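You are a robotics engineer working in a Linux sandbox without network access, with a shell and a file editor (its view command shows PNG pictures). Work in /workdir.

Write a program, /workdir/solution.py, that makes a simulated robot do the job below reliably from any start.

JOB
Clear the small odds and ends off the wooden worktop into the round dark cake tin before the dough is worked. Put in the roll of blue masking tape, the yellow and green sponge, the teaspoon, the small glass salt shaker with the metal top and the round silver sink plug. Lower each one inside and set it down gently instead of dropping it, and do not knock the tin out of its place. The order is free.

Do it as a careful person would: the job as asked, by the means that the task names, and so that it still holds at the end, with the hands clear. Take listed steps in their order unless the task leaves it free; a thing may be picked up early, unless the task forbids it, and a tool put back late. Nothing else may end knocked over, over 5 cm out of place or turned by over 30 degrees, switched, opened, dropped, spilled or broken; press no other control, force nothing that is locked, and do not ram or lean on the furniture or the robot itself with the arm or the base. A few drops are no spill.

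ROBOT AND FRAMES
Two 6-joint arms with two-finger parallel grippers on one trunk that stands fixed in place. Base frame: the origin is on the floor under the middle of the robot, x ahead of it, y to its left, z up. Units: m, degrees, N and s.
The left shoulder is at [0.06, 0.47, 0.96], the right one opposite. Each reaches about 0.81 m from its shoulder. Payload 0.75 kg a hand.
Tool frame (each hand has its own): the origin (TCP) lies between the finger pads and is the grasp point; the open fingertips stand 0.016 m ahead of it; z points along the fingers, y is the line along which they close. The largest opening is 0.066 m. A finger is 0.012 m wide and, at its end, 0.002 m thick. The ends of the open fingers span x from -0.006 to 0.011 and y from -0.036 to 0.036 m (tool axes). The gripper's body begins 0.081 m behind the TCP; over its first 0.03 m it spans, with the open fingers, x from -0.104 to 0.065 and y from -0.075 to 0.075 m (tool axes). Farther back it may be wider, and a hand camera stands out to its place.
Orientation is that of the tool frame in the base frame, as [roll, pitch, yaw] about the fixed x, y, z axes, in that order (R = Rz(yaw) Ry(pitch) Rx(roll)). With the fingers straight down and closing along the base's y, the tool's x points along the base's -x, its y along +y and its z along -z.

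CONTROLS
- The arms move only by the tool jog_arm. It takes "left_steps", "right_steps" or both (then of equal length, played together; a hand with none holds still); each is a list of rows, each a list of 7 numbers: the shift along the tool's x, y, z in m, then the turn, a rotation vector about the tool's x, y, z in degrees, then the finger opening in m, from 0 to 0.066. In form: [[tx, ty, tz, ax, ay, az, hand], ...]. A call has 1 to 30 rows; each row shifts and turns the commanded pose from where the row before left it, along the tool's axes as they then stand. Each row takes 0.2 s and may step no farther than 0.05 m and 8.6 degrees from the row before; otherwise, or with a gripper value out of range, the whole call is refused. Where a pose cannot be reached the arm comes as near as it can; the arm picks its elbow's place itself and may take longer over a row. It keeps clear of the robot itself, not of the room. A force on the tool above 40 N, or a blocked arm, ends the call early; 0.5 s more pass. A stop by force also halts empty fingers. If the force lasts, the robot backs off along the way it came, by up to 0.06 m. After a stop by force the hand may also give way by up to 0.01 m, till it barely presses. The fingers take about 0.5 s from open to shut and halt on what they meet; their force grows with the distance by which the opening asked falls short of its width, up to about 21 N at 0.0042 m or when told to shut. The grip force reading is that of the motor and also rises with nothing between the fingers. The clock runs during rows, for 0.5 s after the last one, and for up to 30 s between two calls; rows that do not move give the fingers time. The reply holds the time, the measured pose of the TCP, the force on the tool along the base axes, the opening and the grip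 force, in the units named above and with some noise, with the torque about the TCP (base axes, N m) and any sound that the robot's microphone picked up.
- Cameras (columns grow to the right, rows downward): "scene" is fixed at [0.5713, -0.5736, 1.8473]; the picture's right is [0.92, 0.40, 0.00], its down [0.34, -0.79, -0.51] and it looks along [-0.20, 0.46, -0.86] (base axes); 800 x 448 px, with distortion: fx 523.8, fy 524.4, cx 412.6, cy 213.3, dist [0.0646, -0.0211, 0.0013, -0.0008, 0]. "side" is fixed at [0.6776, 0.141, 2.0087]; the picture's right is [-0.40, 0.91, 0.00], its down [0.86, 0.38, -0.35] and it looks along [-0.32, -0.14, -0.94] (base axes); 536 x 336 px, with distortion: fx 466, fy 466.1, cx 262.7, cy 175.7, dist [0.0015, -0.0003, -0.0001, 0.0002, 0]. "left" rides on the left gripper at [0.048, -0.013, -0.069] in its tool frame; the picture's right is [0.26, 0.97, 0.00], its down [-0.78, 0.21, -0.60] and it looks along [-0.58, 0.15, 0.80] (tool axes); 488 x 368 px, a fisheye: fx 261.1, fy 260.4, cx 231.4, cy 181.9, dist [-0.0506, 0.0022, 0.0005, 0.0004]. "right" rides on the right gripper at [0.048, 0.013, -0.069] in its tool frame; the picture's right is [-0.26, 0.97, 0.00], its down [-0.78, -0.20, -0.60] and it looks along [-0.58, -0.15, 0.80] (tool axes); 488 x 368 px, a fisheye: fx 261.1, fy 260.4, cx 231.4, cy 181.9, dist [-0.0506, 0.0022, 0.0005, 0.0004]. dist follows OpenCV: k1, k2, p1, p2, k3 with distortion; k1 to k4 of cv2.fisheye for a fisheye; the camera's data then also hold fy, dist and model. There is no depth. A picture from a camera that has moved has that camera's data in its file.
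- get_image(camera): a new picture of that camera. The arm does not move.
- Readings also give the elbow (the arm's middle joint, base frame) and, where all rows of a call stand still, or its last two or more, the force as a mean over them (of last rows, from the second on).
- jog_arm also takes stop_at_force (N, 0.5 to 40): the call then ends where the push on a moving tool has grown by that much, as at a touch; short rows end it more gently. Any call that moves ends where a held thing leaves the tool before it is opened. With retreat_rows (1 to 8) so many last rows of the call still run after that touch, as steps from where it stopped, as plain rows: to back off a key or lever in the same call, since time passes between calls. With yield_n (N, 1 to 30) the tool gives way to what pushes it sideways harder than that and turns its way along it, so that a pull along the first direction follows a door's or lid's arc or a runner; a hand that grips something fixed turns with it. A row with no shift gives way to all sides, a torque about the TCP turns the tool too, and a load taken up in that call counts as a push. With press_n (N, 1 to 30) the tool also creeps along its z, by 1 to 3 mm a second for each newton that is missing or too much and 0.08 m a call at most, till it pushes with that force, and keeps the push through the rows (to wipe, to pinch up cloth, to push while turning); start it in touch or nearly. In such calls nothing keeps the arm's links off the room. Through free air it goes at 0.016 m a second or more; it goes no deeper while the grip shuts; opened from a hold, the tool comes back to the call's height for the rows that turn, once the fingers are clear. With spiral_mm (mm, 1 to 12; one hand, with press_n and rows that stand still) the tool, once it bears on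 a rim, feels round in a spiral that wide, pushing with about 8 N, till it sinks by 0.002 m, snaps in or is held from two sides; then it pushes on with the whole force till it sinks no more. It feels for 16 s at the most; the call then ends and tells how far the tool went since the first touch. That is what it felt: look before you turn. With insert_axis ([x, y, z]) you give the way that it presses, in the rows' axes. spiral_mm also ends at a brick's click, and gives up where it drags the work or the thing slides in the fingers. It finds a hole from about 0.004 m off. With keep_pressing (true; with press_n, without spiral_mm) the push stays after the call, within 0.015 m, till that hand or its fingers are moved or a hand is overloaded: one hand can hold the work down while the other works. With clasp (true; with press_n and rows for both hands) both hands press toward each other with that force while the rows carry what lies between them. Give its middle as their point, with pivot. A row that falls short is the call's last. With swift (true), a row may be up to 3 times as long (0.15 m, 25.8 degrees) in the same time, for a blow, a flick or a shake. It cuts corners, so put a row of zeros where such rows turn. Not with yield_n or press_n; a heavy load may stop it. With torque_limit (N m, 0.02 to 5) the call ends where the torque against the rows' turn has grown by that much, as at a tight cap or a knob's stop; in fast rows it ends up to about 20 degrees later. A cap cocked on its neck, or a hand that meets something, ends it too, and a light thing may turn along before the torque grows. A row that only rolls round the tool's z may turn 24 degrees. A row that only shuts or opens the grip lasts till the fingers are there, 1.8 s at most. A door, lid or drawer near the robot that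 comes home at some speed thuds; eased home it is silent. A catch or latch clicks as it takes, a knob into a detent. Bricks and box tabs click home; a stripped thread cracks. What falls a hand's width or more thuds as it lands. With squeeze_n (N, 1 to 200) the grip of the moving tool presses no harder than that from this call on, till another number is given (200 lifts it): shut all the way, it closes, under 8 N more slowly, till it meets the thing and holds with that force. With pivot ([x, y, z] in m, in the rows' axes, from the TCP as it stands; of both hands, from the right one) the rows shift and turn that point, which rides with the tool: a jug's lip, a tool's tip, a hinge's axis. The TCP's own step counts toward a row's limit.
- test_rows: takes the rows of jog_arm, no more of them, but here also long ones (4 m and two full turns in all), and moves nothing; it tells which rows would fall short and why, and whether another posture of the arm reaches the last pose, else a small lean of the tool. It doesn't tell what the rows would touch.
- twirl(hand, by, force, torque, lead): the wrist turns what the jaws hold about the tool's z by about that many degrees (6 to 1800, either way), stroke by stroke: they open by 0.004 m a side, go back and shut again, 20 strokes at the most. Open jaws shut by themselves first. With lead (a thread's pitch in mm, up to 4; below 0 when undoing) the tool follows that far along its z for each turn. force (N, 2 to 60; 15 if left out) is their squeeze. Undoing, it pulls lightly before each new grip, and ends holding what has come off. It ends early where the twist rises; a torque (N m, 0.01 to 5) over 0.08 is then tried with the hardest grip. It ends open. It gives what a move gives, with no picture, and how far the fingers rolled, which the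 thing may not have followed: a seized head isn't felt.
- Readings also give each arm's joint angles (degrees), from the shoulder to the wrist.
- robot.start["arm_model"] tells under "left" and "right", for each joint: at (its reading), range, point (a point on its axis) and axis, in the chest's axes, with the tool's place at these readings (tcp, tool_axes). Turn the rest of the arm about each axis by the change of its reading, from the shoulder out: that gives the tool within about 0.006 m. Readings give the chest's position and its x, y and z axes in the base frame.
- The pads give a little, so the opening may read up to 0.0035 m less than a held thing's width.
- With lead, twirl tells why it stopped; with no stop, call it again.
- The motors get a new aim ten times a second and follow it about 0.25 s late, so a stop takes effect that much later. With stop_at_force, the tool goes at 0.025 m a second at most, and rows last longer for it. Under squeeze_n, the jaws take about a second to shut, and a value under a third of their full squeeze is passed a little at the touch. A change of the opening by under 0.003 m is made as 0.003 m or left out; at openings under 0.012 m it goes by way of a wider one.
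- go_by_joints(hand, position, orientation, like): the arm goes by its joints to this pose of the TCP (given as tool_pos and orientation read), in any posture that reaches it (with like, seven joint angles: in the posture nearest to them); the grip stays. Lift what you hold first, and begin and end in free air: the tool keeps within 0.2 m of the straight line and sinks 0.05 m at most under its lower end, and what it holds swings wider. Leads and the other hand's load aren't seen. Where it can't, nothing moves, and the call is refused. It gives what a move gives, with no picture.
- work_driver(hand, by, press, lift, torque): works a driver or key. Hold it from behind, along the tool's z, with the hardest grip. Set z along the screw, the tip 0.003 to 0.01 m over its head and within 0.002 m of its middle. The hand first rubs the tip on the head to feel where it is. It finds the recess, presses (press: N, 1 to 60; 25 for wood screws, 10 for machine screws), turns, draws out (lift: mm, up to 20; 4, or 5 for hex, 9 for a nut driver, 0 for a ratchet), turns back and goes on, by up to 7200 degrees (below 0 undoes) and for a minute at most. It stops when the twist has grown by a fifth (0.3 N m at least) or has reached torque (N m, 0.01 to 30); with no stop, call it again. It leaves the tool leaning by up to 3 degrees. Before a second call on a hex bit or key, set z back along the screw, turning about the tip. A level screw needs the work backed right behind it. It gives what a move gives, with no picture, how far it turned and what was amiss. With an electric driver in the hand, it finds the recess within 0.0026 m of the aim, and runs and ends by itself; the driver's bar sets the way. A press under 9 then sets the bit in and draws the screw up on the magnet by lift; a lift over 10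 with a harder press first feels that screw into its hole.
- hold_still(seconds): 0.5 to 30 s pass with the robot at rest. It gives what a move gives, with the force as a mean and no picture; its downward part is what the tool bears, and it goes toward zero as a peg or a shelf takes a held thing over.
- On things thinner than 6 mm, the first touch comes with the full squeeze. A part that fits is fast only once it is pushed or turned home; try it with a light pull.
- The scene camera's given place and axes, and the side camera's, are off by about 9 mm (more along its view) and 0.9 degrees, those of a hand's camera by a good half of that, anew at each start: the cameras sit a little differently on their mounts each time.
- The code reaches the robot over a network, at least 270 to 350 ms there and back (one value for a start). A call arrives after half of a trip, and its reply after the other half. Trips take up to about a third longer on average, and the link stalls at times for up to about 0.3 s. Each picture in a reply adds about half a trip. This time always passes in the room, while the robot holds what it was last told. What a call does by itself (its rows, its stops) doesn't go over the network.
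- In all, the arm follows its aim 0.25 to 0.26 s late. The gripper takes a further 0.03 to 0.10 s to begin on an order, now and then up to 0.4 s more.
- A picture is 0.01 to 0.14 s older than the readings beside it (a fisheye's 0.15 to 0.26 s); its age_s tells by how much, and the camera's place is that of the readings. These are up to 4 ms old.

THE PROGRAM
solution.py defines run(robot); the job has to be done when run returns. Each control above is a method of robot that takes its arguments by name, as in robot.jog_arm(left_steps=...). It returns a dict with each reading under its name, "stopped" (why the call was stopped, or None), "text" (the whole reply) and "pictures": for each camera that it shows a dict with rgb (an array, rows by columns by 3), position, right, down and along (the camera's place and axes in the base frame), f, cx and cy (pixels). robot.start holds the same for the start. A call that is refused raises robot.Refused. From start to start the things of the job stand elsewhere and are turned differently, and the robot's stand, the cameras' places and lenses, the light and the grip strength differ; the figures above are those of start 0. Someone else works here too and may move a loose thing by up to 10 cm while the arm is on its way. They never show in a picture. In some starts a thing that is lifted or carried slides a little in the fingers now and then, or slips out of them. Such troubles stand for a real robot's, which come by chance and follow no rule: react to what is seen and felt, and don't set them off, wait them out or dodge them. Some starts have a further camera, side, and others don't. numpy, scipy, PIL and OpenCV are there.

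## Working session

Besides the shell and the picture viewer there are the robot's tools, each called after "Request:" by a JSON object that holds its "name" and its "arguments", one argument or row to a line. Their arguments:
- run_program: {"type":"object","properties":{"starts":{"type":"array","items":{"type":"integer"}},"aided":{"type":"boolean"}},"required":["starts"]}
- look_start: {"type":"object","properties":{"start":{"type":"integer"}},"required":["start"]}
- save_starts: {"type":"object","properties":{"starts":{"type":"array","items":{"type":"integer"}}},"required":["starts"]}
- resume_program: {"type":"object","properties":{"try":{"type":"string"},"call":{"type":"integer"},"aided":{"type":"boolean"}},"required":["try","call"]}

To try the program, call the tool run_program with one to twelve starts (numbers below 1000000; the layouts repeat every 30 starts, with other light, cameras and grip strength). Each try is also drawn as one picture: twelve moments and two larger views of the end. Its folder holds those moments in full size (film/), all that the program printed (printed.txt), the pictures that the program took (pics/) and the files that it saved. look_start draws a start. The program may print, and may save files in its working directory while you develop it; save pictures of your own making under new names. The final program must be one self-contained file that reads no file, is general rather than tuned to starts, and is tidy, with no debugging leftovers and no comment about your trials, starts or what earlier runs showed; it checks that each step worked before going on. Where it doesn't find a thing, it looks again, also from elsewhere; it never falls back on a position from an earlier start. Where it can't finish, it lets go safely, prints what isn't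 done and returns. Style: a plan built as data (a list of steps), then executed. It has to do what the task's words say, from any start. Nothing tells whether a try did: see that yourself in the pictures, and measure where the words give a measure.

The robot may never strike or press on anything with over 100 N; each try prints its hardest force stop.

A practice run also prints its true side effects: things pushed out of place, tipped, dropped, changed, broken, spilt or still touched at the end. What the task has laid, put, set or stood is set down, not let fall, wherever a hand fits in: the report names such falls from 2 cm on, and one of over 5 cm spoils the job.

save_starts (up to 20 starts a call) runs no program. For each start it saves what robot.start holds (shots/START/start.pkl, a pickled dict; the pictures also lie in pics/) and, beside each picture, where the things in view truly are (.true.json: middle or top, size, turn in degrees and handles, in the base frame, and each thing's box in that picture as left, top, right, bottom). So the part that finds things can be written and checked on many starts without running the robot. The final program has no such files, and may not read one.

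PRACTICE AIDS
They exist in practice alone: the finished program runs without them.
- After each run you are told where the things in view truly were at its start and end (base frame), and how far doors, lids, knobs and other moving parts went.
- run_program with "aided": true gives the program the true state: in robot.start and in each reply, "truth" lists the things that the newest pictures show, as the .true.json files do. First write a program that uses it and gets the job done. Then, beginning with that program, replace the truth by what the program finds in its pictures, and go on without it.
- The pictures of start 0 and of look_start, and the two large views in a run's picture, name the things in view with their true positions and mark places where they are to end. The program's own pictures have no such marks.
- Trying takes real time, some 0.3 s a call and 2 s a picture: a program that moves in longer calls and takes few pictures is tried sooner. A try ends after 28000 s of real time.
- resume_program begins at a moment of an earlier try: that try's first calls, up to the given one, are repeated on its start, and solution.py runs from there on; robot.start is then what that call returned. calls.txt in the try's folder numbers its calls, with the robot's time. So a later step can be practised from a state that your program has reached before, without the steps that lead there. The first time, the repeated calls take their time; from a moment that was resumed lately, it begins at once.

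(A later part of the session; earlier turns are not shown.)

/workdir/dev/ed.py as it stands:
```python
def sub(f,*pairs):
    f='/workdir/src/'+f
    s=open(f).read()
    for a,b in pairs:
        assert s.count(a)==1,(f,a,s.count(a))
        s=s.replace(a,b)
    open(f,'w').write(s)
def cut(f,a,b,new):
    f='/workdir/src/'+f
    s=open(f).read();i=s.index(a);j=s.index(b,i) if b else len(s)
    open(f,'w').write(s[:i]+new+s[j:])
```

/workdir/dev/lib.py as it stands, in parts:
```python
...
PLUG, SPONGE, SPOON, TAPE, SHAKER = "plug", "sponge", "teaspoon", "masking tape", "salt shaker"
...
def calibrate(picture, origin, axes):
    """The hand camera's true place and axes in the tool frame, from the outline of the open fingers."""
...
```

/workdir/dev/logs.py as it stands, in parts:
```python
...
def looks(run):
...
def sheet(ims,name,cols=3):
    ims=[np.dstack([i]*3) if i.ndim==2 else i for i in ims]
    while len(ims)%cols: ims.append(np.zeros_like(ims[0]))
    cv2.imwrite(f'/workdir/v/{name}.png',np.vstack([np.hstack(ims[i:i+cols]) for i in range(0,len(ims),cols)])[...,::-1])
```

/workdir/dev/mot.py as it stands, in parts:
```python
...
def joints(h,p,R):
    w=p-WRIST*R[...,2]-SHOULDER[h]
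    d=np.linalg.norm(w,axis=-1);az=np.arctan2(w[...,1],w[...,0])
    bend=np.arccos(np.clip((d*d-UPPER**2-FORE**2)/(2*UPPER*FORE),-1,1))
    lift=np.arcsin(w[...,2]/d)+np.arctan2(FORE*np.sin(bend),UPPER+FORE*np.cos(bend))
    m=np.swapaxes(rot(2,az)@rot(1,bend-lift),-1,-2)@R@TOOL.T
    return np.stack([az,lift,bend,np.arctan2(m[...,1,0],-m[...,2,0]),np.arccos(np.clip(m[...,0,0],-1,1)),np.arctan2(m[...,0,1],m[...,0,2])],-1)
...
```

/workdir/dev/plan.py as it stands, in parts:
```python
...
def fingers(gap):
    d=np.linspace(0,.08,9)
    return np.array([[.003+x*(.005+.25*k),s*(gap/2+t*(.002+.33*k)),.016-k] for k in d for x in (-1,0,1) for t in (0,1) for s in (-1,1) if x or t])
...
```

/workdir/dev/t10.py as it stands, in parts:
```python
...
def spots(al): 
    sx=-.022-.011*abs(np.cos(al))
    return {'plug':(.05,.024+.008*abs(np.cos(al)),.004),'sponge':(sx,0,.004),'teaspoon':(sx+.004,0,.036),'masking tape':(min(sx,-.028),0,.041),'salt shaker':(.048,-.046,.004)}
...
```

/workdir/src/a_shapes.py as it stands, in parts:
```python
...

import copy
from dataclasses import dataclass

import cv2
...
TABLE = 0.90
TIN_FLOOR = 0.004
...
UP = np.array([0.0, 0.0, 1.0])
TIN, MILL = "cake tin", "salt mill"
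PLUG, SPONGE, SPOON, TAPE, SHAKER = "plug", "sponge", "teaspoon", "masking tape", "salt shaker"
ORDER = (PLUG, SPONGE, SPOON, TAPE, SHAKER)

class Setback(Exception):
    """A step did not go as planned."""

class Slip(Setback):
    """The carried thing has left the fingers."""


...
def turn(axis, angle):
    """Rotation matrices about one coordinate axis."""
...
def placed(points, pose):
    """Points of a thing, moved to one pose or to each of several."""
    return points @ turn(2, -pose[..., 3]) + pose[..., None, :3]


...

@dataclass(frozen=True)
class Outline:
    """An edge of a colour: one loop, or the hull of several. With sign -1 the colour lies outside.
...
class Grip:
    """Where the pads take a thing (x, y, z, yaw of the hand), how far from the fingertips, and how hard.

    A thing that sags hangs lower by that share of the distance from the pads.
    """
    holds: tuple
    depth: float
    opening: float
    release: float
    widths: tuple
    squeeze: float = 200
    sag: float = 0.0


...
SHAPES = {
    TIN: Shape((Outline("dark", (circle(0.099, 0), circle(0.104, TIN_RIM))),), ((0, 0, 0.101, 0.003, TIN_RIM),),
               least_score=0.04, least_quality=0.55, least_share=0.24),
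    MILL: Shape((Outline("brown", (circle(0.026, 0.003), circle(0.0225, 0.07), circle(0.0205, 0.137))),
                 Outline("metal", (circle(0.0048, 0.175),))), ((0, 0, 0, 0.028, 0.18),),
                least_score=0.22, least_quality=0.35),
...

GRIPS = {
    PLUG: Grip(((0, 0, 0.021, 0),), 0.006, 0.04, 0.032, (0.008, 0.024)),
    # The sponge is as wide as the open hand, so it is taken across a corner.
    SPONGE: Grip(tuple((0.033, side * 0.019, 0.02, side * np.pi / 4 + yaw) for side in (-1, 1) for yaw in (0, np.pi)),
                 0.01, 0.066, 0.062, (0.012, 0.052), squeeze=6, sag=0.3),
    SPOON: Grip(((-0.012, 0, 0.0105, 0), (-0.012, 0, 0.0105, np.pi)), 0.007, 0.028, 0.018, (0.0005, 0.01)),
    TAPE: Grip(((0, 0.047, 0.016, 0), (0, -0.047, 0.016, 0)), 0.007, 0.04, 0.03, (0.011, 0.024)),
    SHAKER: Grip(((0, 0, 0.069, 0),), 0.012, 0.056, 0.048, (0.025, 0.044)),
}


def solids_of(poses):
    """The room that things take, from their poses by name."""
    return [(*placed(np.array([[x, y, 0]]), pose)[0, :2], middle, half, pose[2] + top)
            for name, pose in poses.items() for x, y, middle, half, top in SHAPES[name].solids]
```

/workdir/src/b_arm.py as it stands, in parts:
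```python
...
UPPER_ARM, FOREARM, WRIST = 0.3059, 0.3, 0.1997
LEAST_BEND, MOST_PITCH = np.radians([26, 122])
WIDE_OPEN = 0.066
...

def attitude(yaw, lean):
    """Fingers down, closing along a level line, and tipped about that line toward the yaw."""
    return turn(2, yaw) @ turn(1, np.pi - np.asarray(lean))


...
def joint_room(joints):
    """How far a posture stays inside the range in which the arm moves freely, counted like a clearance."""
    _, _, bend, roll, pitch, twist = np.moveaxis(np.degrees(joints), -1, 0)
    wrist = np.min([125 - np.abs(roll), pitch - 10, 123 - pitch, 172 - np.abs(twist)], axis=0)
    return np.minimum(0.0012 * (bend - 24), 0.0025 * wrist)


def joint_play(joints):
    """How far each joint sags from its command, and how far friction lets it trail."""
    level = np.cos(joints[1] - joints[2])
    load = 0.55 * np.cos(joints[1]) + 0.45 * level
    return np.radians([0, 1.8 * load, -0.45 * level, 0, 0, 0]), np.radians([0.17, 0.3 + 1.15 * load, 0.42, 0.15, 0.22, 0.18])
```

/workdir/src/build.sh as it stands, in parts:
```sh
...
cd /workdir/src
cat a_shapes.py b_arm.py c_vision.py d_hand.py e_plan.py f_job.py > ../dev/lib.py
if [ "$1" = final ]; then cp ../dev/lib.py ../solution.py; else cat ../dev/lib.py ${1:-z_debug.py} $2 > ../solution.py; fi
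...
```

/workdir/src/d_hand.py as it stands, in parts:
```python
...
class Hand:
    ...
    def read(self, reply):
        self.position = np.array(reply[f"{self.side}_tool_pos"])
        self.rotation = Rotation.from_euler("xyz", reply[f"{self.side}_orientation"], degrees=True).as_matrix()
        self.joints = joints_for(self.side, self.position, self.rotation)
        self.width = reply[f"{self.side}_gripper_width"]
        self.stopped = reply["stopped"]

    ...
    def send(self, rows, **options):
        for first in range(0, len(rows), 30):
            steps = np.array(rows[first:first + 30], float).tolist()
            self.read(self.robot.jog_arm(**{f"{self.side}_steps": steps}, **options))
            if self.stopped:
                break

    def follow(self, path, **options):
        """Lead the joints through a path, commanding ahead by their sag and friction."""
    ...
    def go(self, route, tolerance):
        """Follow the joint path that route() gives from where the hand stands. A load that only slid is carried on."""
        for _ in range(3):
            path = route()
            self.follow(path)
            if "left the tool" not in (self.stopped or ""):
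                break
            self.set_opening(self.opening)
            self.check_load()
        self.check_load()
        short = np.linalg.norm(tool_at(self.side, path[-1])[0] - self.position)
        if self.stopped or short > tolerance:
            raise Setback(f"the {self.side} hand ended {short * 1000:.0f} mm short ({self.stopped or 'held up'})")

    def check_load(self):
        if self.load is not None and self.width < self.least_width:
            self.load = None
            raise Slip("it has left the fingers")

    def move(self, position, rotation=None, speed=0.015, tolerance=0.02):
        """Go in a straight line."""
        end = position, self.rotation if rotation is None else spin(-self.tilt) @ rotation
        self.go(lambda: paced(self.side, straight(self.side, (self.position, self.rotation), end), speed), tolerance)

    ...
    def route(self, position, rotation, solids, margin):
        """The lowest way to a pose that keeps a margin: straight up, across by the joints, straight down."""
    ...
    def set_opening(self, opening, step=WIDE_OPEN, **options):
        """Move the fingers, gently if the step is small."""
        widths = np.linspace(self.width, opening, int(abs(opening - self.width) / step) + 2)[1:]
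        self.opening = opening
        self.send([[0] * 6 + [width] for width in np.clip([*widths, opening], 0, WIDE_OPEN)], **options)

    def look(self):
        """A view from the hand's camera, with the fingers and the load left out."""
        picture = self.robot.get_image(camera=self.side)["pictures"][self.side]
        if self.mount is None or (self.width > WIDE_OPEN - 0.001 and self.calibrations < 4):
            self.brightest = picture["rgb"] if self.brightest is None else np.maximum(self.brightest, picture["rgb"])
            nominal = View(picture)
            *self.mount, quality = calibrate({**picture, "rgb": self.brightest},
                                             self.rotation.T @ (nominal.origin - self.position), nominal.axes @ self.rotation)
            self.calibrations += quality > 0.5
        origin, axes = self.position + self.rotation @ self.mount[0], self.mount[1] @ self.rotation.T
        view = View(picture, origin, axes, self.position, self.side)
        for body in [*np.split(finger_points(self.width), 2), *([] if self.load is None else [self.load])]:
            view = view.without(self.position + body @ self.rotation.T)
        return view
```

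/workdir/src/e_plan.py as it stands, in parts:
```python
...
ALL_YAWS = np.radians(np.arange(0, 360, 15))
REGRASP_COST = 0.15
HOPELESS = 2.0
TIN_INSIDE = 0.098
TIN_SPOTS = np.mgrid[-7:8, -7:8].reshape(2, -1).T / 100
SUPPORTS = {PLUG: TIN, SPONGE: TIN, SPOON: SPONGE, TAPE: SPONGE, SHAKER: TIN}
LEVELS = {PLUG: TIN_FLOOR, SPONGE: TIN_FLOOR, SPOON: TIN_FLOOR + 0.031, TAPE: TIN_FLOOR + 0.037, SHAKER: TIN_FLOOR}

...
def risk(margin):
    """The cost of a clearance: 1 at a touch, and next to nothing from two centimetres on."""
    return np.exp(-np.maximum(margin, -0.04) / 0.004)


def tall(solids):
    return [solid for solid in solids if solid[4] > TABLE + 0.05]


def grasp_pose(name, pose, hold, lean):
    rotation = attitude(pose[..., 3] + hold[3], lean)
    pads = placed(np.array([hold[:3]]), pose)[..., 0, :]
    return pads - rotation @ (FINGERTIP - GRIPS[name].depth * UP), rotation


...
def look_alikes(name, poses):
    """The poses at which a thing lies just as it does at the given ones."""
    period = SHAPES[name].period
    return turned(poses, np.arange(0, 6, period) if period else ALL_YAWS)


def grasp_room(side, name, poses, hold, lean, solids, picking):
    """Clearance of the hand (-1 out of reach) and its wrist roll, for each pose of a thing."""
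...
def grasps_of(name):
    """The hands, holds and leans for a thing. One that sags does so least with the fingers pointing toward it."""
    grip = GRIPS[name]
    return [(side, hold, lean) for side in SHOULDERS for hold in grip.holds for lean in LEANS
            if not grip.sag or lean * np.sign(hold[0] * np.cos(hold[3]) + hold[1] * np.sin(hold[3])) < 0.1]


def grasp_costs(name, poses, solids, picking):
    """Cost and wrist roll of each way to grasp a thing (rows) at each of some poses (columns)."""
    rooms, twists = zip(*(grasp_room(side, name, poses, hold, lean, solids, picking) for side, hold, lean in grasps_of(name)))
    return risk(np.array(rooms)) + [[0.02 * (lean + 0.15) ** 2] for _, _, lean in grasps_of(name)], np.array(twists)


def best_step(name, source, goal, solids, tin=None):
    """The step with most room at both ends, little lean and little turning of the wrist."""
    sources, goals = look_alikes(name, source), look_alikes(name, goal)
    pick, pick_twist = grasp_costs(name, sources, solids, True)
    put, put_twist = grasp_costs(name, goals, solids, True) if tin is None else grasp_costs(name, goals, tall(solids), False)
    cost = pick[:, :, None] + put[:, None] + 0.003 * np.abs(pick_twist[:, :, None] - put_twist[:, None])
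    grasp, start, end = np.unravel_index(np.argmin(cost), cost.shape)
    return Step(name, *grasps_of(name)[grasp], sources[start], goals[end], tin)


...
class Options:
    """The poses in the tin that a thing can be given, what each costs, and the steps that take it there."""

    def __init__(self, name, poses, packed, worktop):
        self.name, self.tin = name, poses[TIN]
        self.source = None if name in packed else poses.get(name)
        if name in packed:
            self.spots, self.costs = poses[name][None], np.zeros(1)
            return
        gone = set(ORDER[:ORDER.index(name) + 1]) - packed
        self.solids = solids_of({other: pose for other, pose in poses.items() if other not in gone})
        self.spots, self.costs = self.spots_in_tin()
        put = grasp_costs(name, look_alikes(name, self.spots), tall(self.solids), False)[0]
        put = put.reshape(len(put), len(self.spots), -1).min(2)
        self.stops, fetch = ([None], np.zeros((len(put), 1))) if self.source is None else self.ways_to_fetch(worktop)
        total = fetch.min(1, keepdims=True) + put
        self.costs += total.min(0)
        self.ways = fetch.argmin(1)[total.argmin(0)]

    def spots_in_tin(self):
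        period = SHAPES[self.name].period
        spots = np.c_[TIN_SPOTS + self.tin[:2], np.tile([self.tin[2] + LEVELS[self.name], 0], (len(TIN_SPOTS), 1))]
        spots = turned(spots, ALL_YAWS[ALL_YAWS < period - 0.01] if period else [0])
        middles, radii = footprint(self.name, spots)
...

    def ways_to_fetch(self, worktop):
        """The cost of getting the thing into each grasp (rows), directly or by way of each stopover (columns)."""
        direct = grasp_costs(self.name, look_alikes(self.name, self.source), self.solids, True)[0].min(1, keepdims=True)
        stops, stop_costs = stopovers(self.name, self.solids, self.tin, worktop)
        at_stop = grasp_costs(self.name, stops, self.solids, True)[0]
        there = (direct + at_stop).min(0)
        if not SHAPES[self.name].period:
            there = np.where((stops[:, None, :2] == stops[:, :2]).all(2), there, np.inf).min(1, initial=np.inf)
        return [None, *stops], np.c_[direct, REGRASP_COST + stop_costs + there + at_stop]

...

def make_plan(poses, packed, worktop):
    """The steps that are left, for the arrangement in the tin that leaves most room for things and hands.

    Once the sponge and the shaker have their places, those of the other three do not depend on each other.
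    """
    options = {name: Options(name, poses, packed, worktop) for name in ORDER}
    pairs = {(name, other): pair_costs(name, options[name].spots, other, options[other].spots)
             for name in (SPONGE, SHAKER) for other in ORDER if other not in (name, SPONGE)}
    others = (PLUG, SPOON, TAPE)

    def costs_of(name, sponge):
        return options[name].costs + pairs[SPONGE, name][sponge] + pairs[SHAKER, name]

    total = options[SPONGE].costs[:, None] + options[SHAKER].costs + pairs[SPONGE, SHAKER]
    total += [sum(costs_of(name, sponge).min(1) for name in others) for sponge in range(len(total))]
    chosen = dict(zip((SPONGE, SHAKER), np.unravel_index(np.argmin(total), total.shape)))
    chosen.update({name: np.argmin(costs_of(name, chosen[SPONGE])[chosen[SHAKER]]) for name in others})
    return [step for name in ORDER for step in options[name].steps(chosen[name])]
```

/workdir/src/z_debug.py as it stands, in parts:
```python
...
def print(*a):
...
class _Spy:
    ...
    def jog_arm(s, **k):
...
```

View /workdir/v/y3.png

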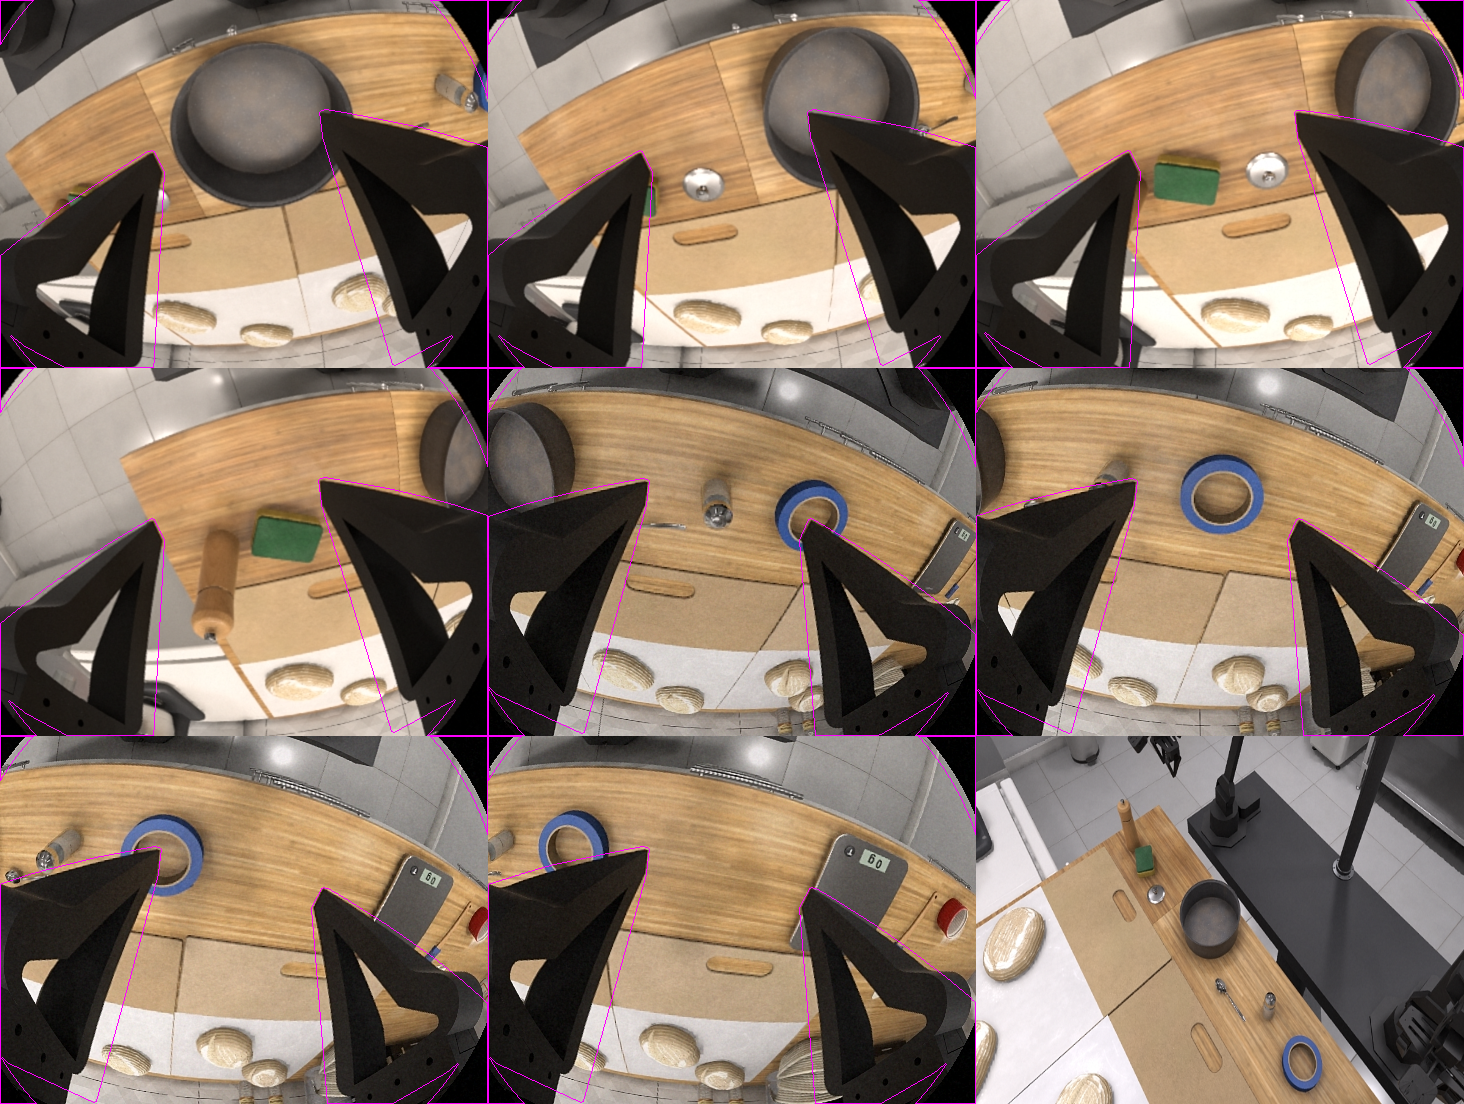

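```bash
cd /workdir; cat > dev/y4.py <<'E'
from logs import *
import os
def measures():
    out=[]
    for run in sorted(os.listdir('/workdir/runs')):
        if run[:3] not in ('012','013') or not os.path.exists(f'/workdir/runs/{run}/log.pkl'): continue
        prev=set()
        for v in looks(run):
            for n in v.packed-prev: out.append((run,n,v))
            prev=v.packed
    return out
if __name__=='__main__':
    M=measures(); pickle.dump(M,open('measures.pkl','wb'))
    ims=[]
    for n in (PLUG,SPOON,SHAKER):
        S=[m for m in M if m[1]==n]; print(n,len(S))
        for run,_,v in S[-10:]:
            ims.append(cv2.resize(v.picture['rgb'][:300,44:444],(300,225),interpolation=cv2.INTER_AREA))
    sheet(ims,'y4',5)
E
cd dev; python y4.py
```

```text
plug 11
teaspoon 9
salt shaker 9
```

View /workdir/v/y4.png

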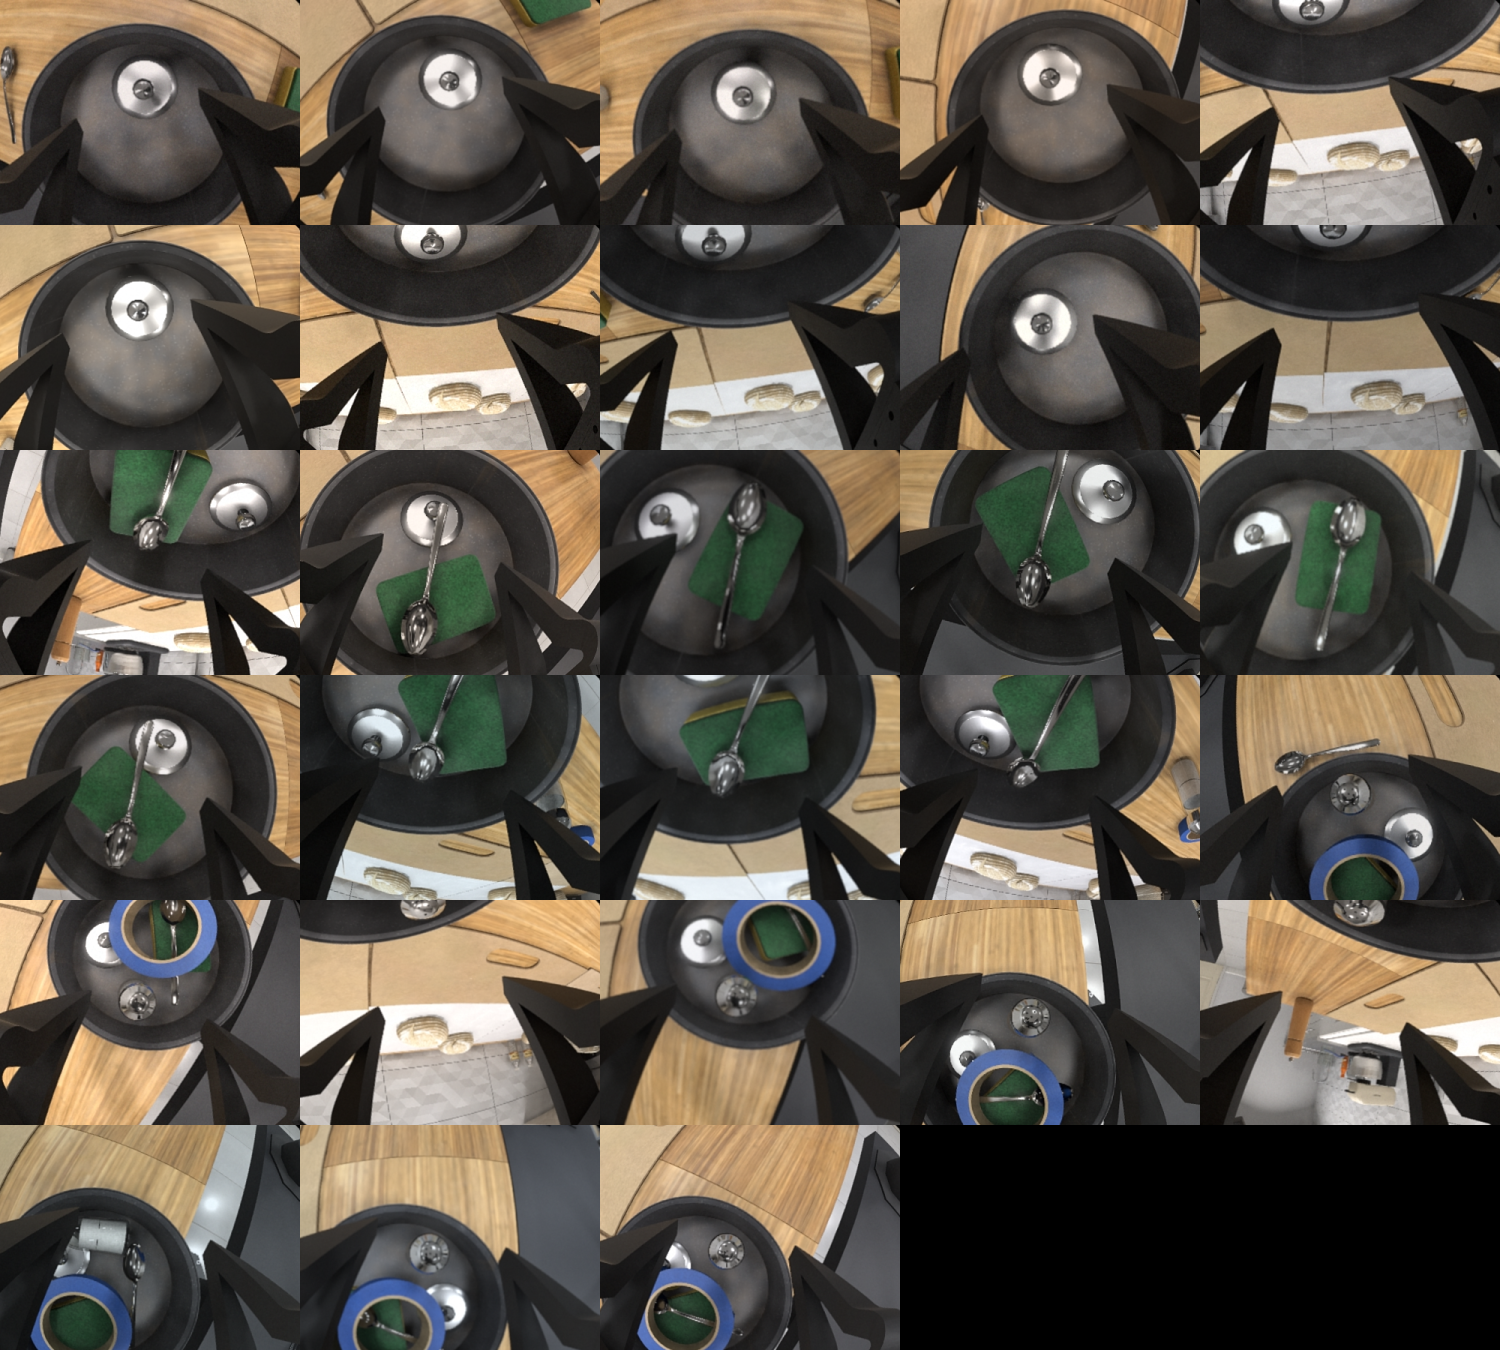

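```bash
cd /workdir/src; cp -r ../src ../dev/src_013; cat ../dev/ed.py; cat > /tmp/e1.py <<'E'
from ed import *
sub('a_shapes.py',
('ORDER = (PLUG, SPONGE, SPOON, TAPE, SHAKER)','ORDER = (PLUG, SPONGE, SPOON, SHAKER, TAPE)'),
('import copy\n','import copy\nfrom contextlib import contextmanager\n'),
('''class Slip(Setback):
    """The carried thing has left the fingers."""
''','''@contextmanager
def reported():
    """Print a setback and go on."""
    try:
        yield
    except Setback as setback:
        print(f"Setback: {setback}")
'''),
('''Where the pads take a thing (x, y, z, yaw of the hand), how far from the fingertips, and how hard.''',
 '''Where the pads take a thing (x, y, z, yaw and cant of the hand), how far from the fingertips, and how hard.'''),
)
cut('a_shapes.py','GRIPS = {','def solids_of','''GRIPS = {
    PLUG: Grip(((0, 0, 0.021, 0, 0),), 0.006, 0.04, 0.032, (0.008, 0.024)),
    # The sponge is as wide as the open hand, so it is taken across a corner.
    SPONGE: Grip(tuple((0.033, side * 0.019, 0.02, side * np.pi / 4 + yaw, 0) for side in (-1, 1) for yaw in (0, np.pi)),
                 0.01, 0.066, 0.062, (0.012, 0.052), squeeze=6, sag=0.3),
    # A canted hand reaches a spoon that lies close along the tin's wall.
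    SPOON: Grip(tuple((-0.012, 0, 0.0105, yaw, cant) for yaw in (0, np.pi) for cant in (0, -0.33, 0.33)),
                0.007, 0.026, 0.018, (0.0005, 0.01)),
    TAPE: Grip(((0, 0.047, 0.016, 0, 0), (0, -0.047, 0.016, 0, 0)), 0.007, 0.04, 0.03, (0.011, 0.024)),
    SHAKER: Grip(((0, 0, 0.069, 0, 0),), 0.012, 0.056, 0.048, (0.025, 0.044)),
}


''')
sub('b_arm.py',
('LEAST_BEND, MOST_PITCH = np.radians([26, 122])','LEAST_BEND, STRETCHED_BEND, MOST_PITCH = np.radians([31, 50, 122])'),
('''def attitude(yaw, lean):
    """Fingers down, closing along a level line, and tipped about that line toward the yaw."""
    return turn(2, yaw) @ turn(1, np.pi - np.asarray(lean))''',
'''def attitude(yaw=0.0, lean=0.0, cant=0.0):
    """Fingers down, leaning toward the yaw about the line along which they close, then canted sideways."""
    return turn(2, yaw) @ turn(0, cant) @ turn(1, np.pi - lean)'''),
('0.0012 * (bend - 24)','0.0014 * (bend - 27)'),
('''    return np.radians([0, 1.8 * load, -0.45 * level, 0, 0, 0]), np.radians([0.17, 0.3 + 1.15 * load, 0.42, 0.15, 0.22, 0.18])''',
'''    return np.radians([[0, 1.8 * load, -0.45 * level, 0, 0, 0], [0.17, 0.3 + 1.15 * load, 0.42, 0.15, 0.22, 0.18]])'''),
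)
sub('d_hand.py',
('''            self.read(self.robot.jog_arm(**{f"{self.side}_steps": steps}, **options))
''','''            try:
                self.read(self.robot.jog_arm(**{f"{self.side}_steps": steps}, **options))
            except self.robot.Refused as refusal:
                raise Setback(f"a move of the {self.side} hand was refused ({refusal})") from refusal
'''),
('''self.stopped = reply["stopped"]''','''self.stopped = reply["stopped"] or ""'''),
('''        """Follow the joint path that route() gives from where the hand stands. A load that only slid is carried on."""''',
'''        """Follow the joint path that route() gives from where the hand stands.

        It goes on after a stop if the load has only slid, or if the arm is so straight that friction reads as a force.
        """'''),
('''            if "left the tool" not in (self.stopped or ""):
                break
            self.set_opening(self.opening)
            self.check_load()
''','''            if "left the tool" not in self.stopped and not (self.stopped and self.joints[2] < STRETCHED_BEND):
                break
            self.set_opening(self.opening)
            self.check_load()
            self.stopped = "stopped again and again"
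'''),
('raise Slip("it has left the fingers")','raise Setback(f"the load has left the {self.side} hand")'),
('''        widths = np.linspace(self.width, opening, int(abs(opening - self.width) / step) + 2)[1:]
        self.opening = opening
        self.send([[0] * 6 + [width] for width in np.clip([*widths, opening], 0, WIDE_OPEN)], **options)
''','''        self.opening = opening
        for _ in range(4):
            widths = np.linspace(self.width, opening, int(abs(opening - self.width) / step) + 2)[1:]
            self.send([[0] * 6 + [width] for width in np.clip([*widths, opening], 0, WIDE_OPEN)], **options)
            if self.width > opening - 0.004:
                break

    def withdraw(self):
        """Loosen the fingers, rise clear, and open wide."""
        self.load = None
        if self.opening < WIDE_OPEN or self.position[2] < TABLE + 0.1:
            self.set_opening(min(self.width + 0.012, WIDE_OPEN), 0.004)
            self.move(self.position + 0.08 * UP, tolerance=0.1)
            self.set_opening(WIDE_OPEN)
'''),
('''            *self.mount, quality = calibrate({**picture, "rgb": self.brightest},
                                             self.rotation.T @ (nominal.origin - self.position), nominal.axes @ self.rotation)
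''','''            mount = self.rotation.T @ (nominal.origin - self.position), nominal.axes @ self.rotation
            *self.mount, quality = calibrate({**picture, "rgb": self.brightest}, *mount)
'''),
)
sub('e_plan.py',
('''SUPPORTS = {PLUG: TIN, SPONGE: TIN, SPOON: SPONGE, TAPE: SPONGE, SHAKER: TIN}
LEVELS = {PLUG: TIN_FLOOR, SPONGE: TIN_FLOOR, SPOON: TIN_FLOOR + 0.031, TAPE: TIN_FLOOR + 0.037, SHAKER: TIN_FLOOR}''',
'''SUPPORTS = {PLUG: TIN, SPONGE: TIN, SPOON: SPONGE, SHAKER: TIN, TAPE: SPONGE}
LEVELS = {PLUG: TIN_FLOOR, SPONGE: TIN_FLOOR, SPOON: TIN_FLOOR + 0.031, SHAKER: TIN_FLOOR, TAPE: TIN_FLOOR + 0.037}'''),
('REGRASP_COST = 0.15\n','REGRASP_COST = 0.15\nBLOCKED_COST = 0.4\n'),
('attitude(pose[..., 3] + hold[3], lean)','attitude(pose[..., 3] + hold[3], lean, hold[4])'),
('''    rooms, twists = zip(*(grasp_room(side, name, poses, hold, lean, solids, picking) for side, hold, lean in grasps_of(name)))
    return risk(np.array(rooms)) + [[0.02 * (lean + 0.15) ** 2] for _, _, lean in grasps_of(name)], np.array(twists)''',
'''    grasps = grasps_of(name)
    rooms, twists = zip(*(grasp_room(side, name, poses, hold, lean, solids, picking) for side, hold, lean in grasps))
    slants = [[0.02 * (lean + 0.15) ** 2 + 0.3 * abs(hold[4])] for _, hold, lean in grasps]
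    return risk(np.array(rooms)) + slants, np.array(twists)'''),
('''    put, put_twist = grasp_costs(name, goals, solids, True) if tin is None else grasp_costs(name, goals, tall(solids), False)''',
'''    put, put_twist = grasp_costs(name, goals, solids if tin is None else tall(solids), tin is None)'''),
('''    def __init__(self, name, poses, packed, worktop):
        self.name, self.tin = name, poses[TIN]
        self.source = None if name in packed else poses.get(name)
        if name in packed:
            self.spots, self.costs = poses[name][None], np.zeros(1)
            return
        gone = set(ORDER[:ORDER.index(name) + 1]) - packed
        self.solids = solids_of({other: pose for other, pose in poses.items() if other not in gone})
        self.spots, self.costs = self.spots_in_tin()
''','''    def __init__(self, name, scene, gone):
        self.name, self.tin = name, scene.poses[TIN]
        self.source = scene.poses[name] if scene.to_fetch(name) else None
        if name in scene.packed:
            self.spots, self.costs = scene.poses[name][None], np.zeros(1)
            return
        self.solids = scene.solids(name, *gone)
        self.spots, self.costs = self.spots_in_tin()
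        for offset in scene.blocked[name]:
            self.costs += BLOCKED_COST * (np.linalg.norm(self.spots[:, :2] - self.tin[:2] - offset, axis=1) < 0.025)
'''),
('''        self.stops, fetch = ([None], np.zeros((len(put), 1))) if self.source is None else self.ways_to_fetch(worktop)
''','''        self.stops, fetch = self.ways_to_fetch(scene.worktop)
'''),
('''        direct = grasp_costs(self.name, look_alikes(self.name, self.source), self.solids, True)[0].min(1, keepdims=True)
''','''        if self.source is None:
            return [None], np.zeros((len(grasps_of(self.name)), 1))
        direct = grasp_costs(self.name, look_alikes(self.name, self.source), self.solids, True)[0].min(1, keepdims=True)
'''),
('def make_plan(poses, packed, worktop):','def make_plan(scene):'),
('''    options = {name: Options(name, poses, packed, worktop) for name in ORDER}
''','''    if TIN not in scene.poses:
        return []
    options, gone = {}, []
    for name in ORDER:
        options[name] = Options(name, scene, gone)
        if options[name].source is not None and options[name].costs.min() <= HOPELESS:
            gone.append(name)
'''),
('''@dataclass(frozen=True)
class Step:''','''class Scene:
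    """What is known: the poses of the things, which are in the tin, and what has been tried with each."""

    def __init__(self):
        self.poses = {}
        self.packed = set()
        self.worktop = np.ones(2), -np.ones(2)
        self.tries = dict.fromkeys(ORDER, 0)
        self.blocked = {name: [] for name in ORDER}

    def note(self, name, pose):
        """Take a new pose of a thing. What lies in the tin goes along with it."""
        if name == TIN:
            for inside in self.packed:
                self.poses[inside] = self.poses[inside] + np.r_[(pose - self.poses[TIN])[:3], 0]
        self.poses[name] = np.array(pose)

    def outline_worktop(self):
        """The worktop reaches at least as far as the things that stand on it."""
        feet = np.vstack([placed(SHAPES[name].skin, pose)[:, :2] for name, pose in self.poses.items()])
        self.worktop = feet.min(0), feet.max(0)

    def solids(self, *but):
        """The room that the things take, less the named ones."""
        return [(*placed(np.array([[x, y, 0]]), pose)[0, :2], middle, half, pose[2] + top)
                for name, pose in self.poses.items() if name not in but
                for x, y, middle, half, top in SHAPES[name].solids]

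    def to_fetch(self, name):
        return name in self.poses and name not in self.packed and self.tries[name] < MOST_TRIES


@dataclass(frozen=True)
class Step:'''),
('HOPELESS = 2.0\n','HOPELESS = 2.0\nMOST_TRIES = 10\n'),
)
cut('a_shapes.py','def solids_of',None,'') if False else None
E
PYTHONPATH=../dev python /tmp/e1.py; tail -8 a_shapes.py; cat ../dev/t12.py | head -20
```

```text
def sub(f,*pairs):
    f='/workdir/src/'+f
    s=open(f).read()
    for a,b in pairs:
        assert s.count(a)==1,(f,a,s.count(a))
        s=s.replace(a,b)
    open(f,'w').write(s)
def cut(f,a,b,new):
    f='/workdir/src/'+f
    s=open(f).read();i=s.index(a);j=s.index(b,i) if b else len(s)
    open(f,'w').write(s[:i]+new+s[j:])


def solids_of(poses):
    """The room that things take, from their poses by name."""
    return [(*placed(np.array([[x, y, 0]]), pose)[0, :2], middle, half, pose[2] + top)
            for name, pose in poses.items() for x, y, middle, half, top in SHAPES[name].solids]


from lib import *
import geo,time,sys,pickle
from t9 import world
np.set_printoptions(suppress=True,linewidth=200)
def tw(i):
    W=world(i);s=W[SPOON];s[:2]+=0.012*np.array([np.cos(s[3]),np.sin(s[3])]);return W
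def views(i):
    s=geo.start(i)
    for c,p in s['pictures'].items():
        v=View(p)
        if c in SHOULDERS:
            pos=np.array(s[c+'_tool_pos']);R=Rotation.from_euler('xyz',s[c+'_orientation'],degrees=True).as_matrix()
            o,a,q=calibrate(p,R.T@(v.origin-pos),v.axes@R);v=View(p,pos+R@o,a@R.T,pos)
            for f in finger_points(.066).reshape(2,-1,3): v.hide(f@R.T+pos)
        yield c,v
if __name__=='__main__':
  R=[]
  for i in range(30):
    W=tw(i)
    for c,v in views(i):
```

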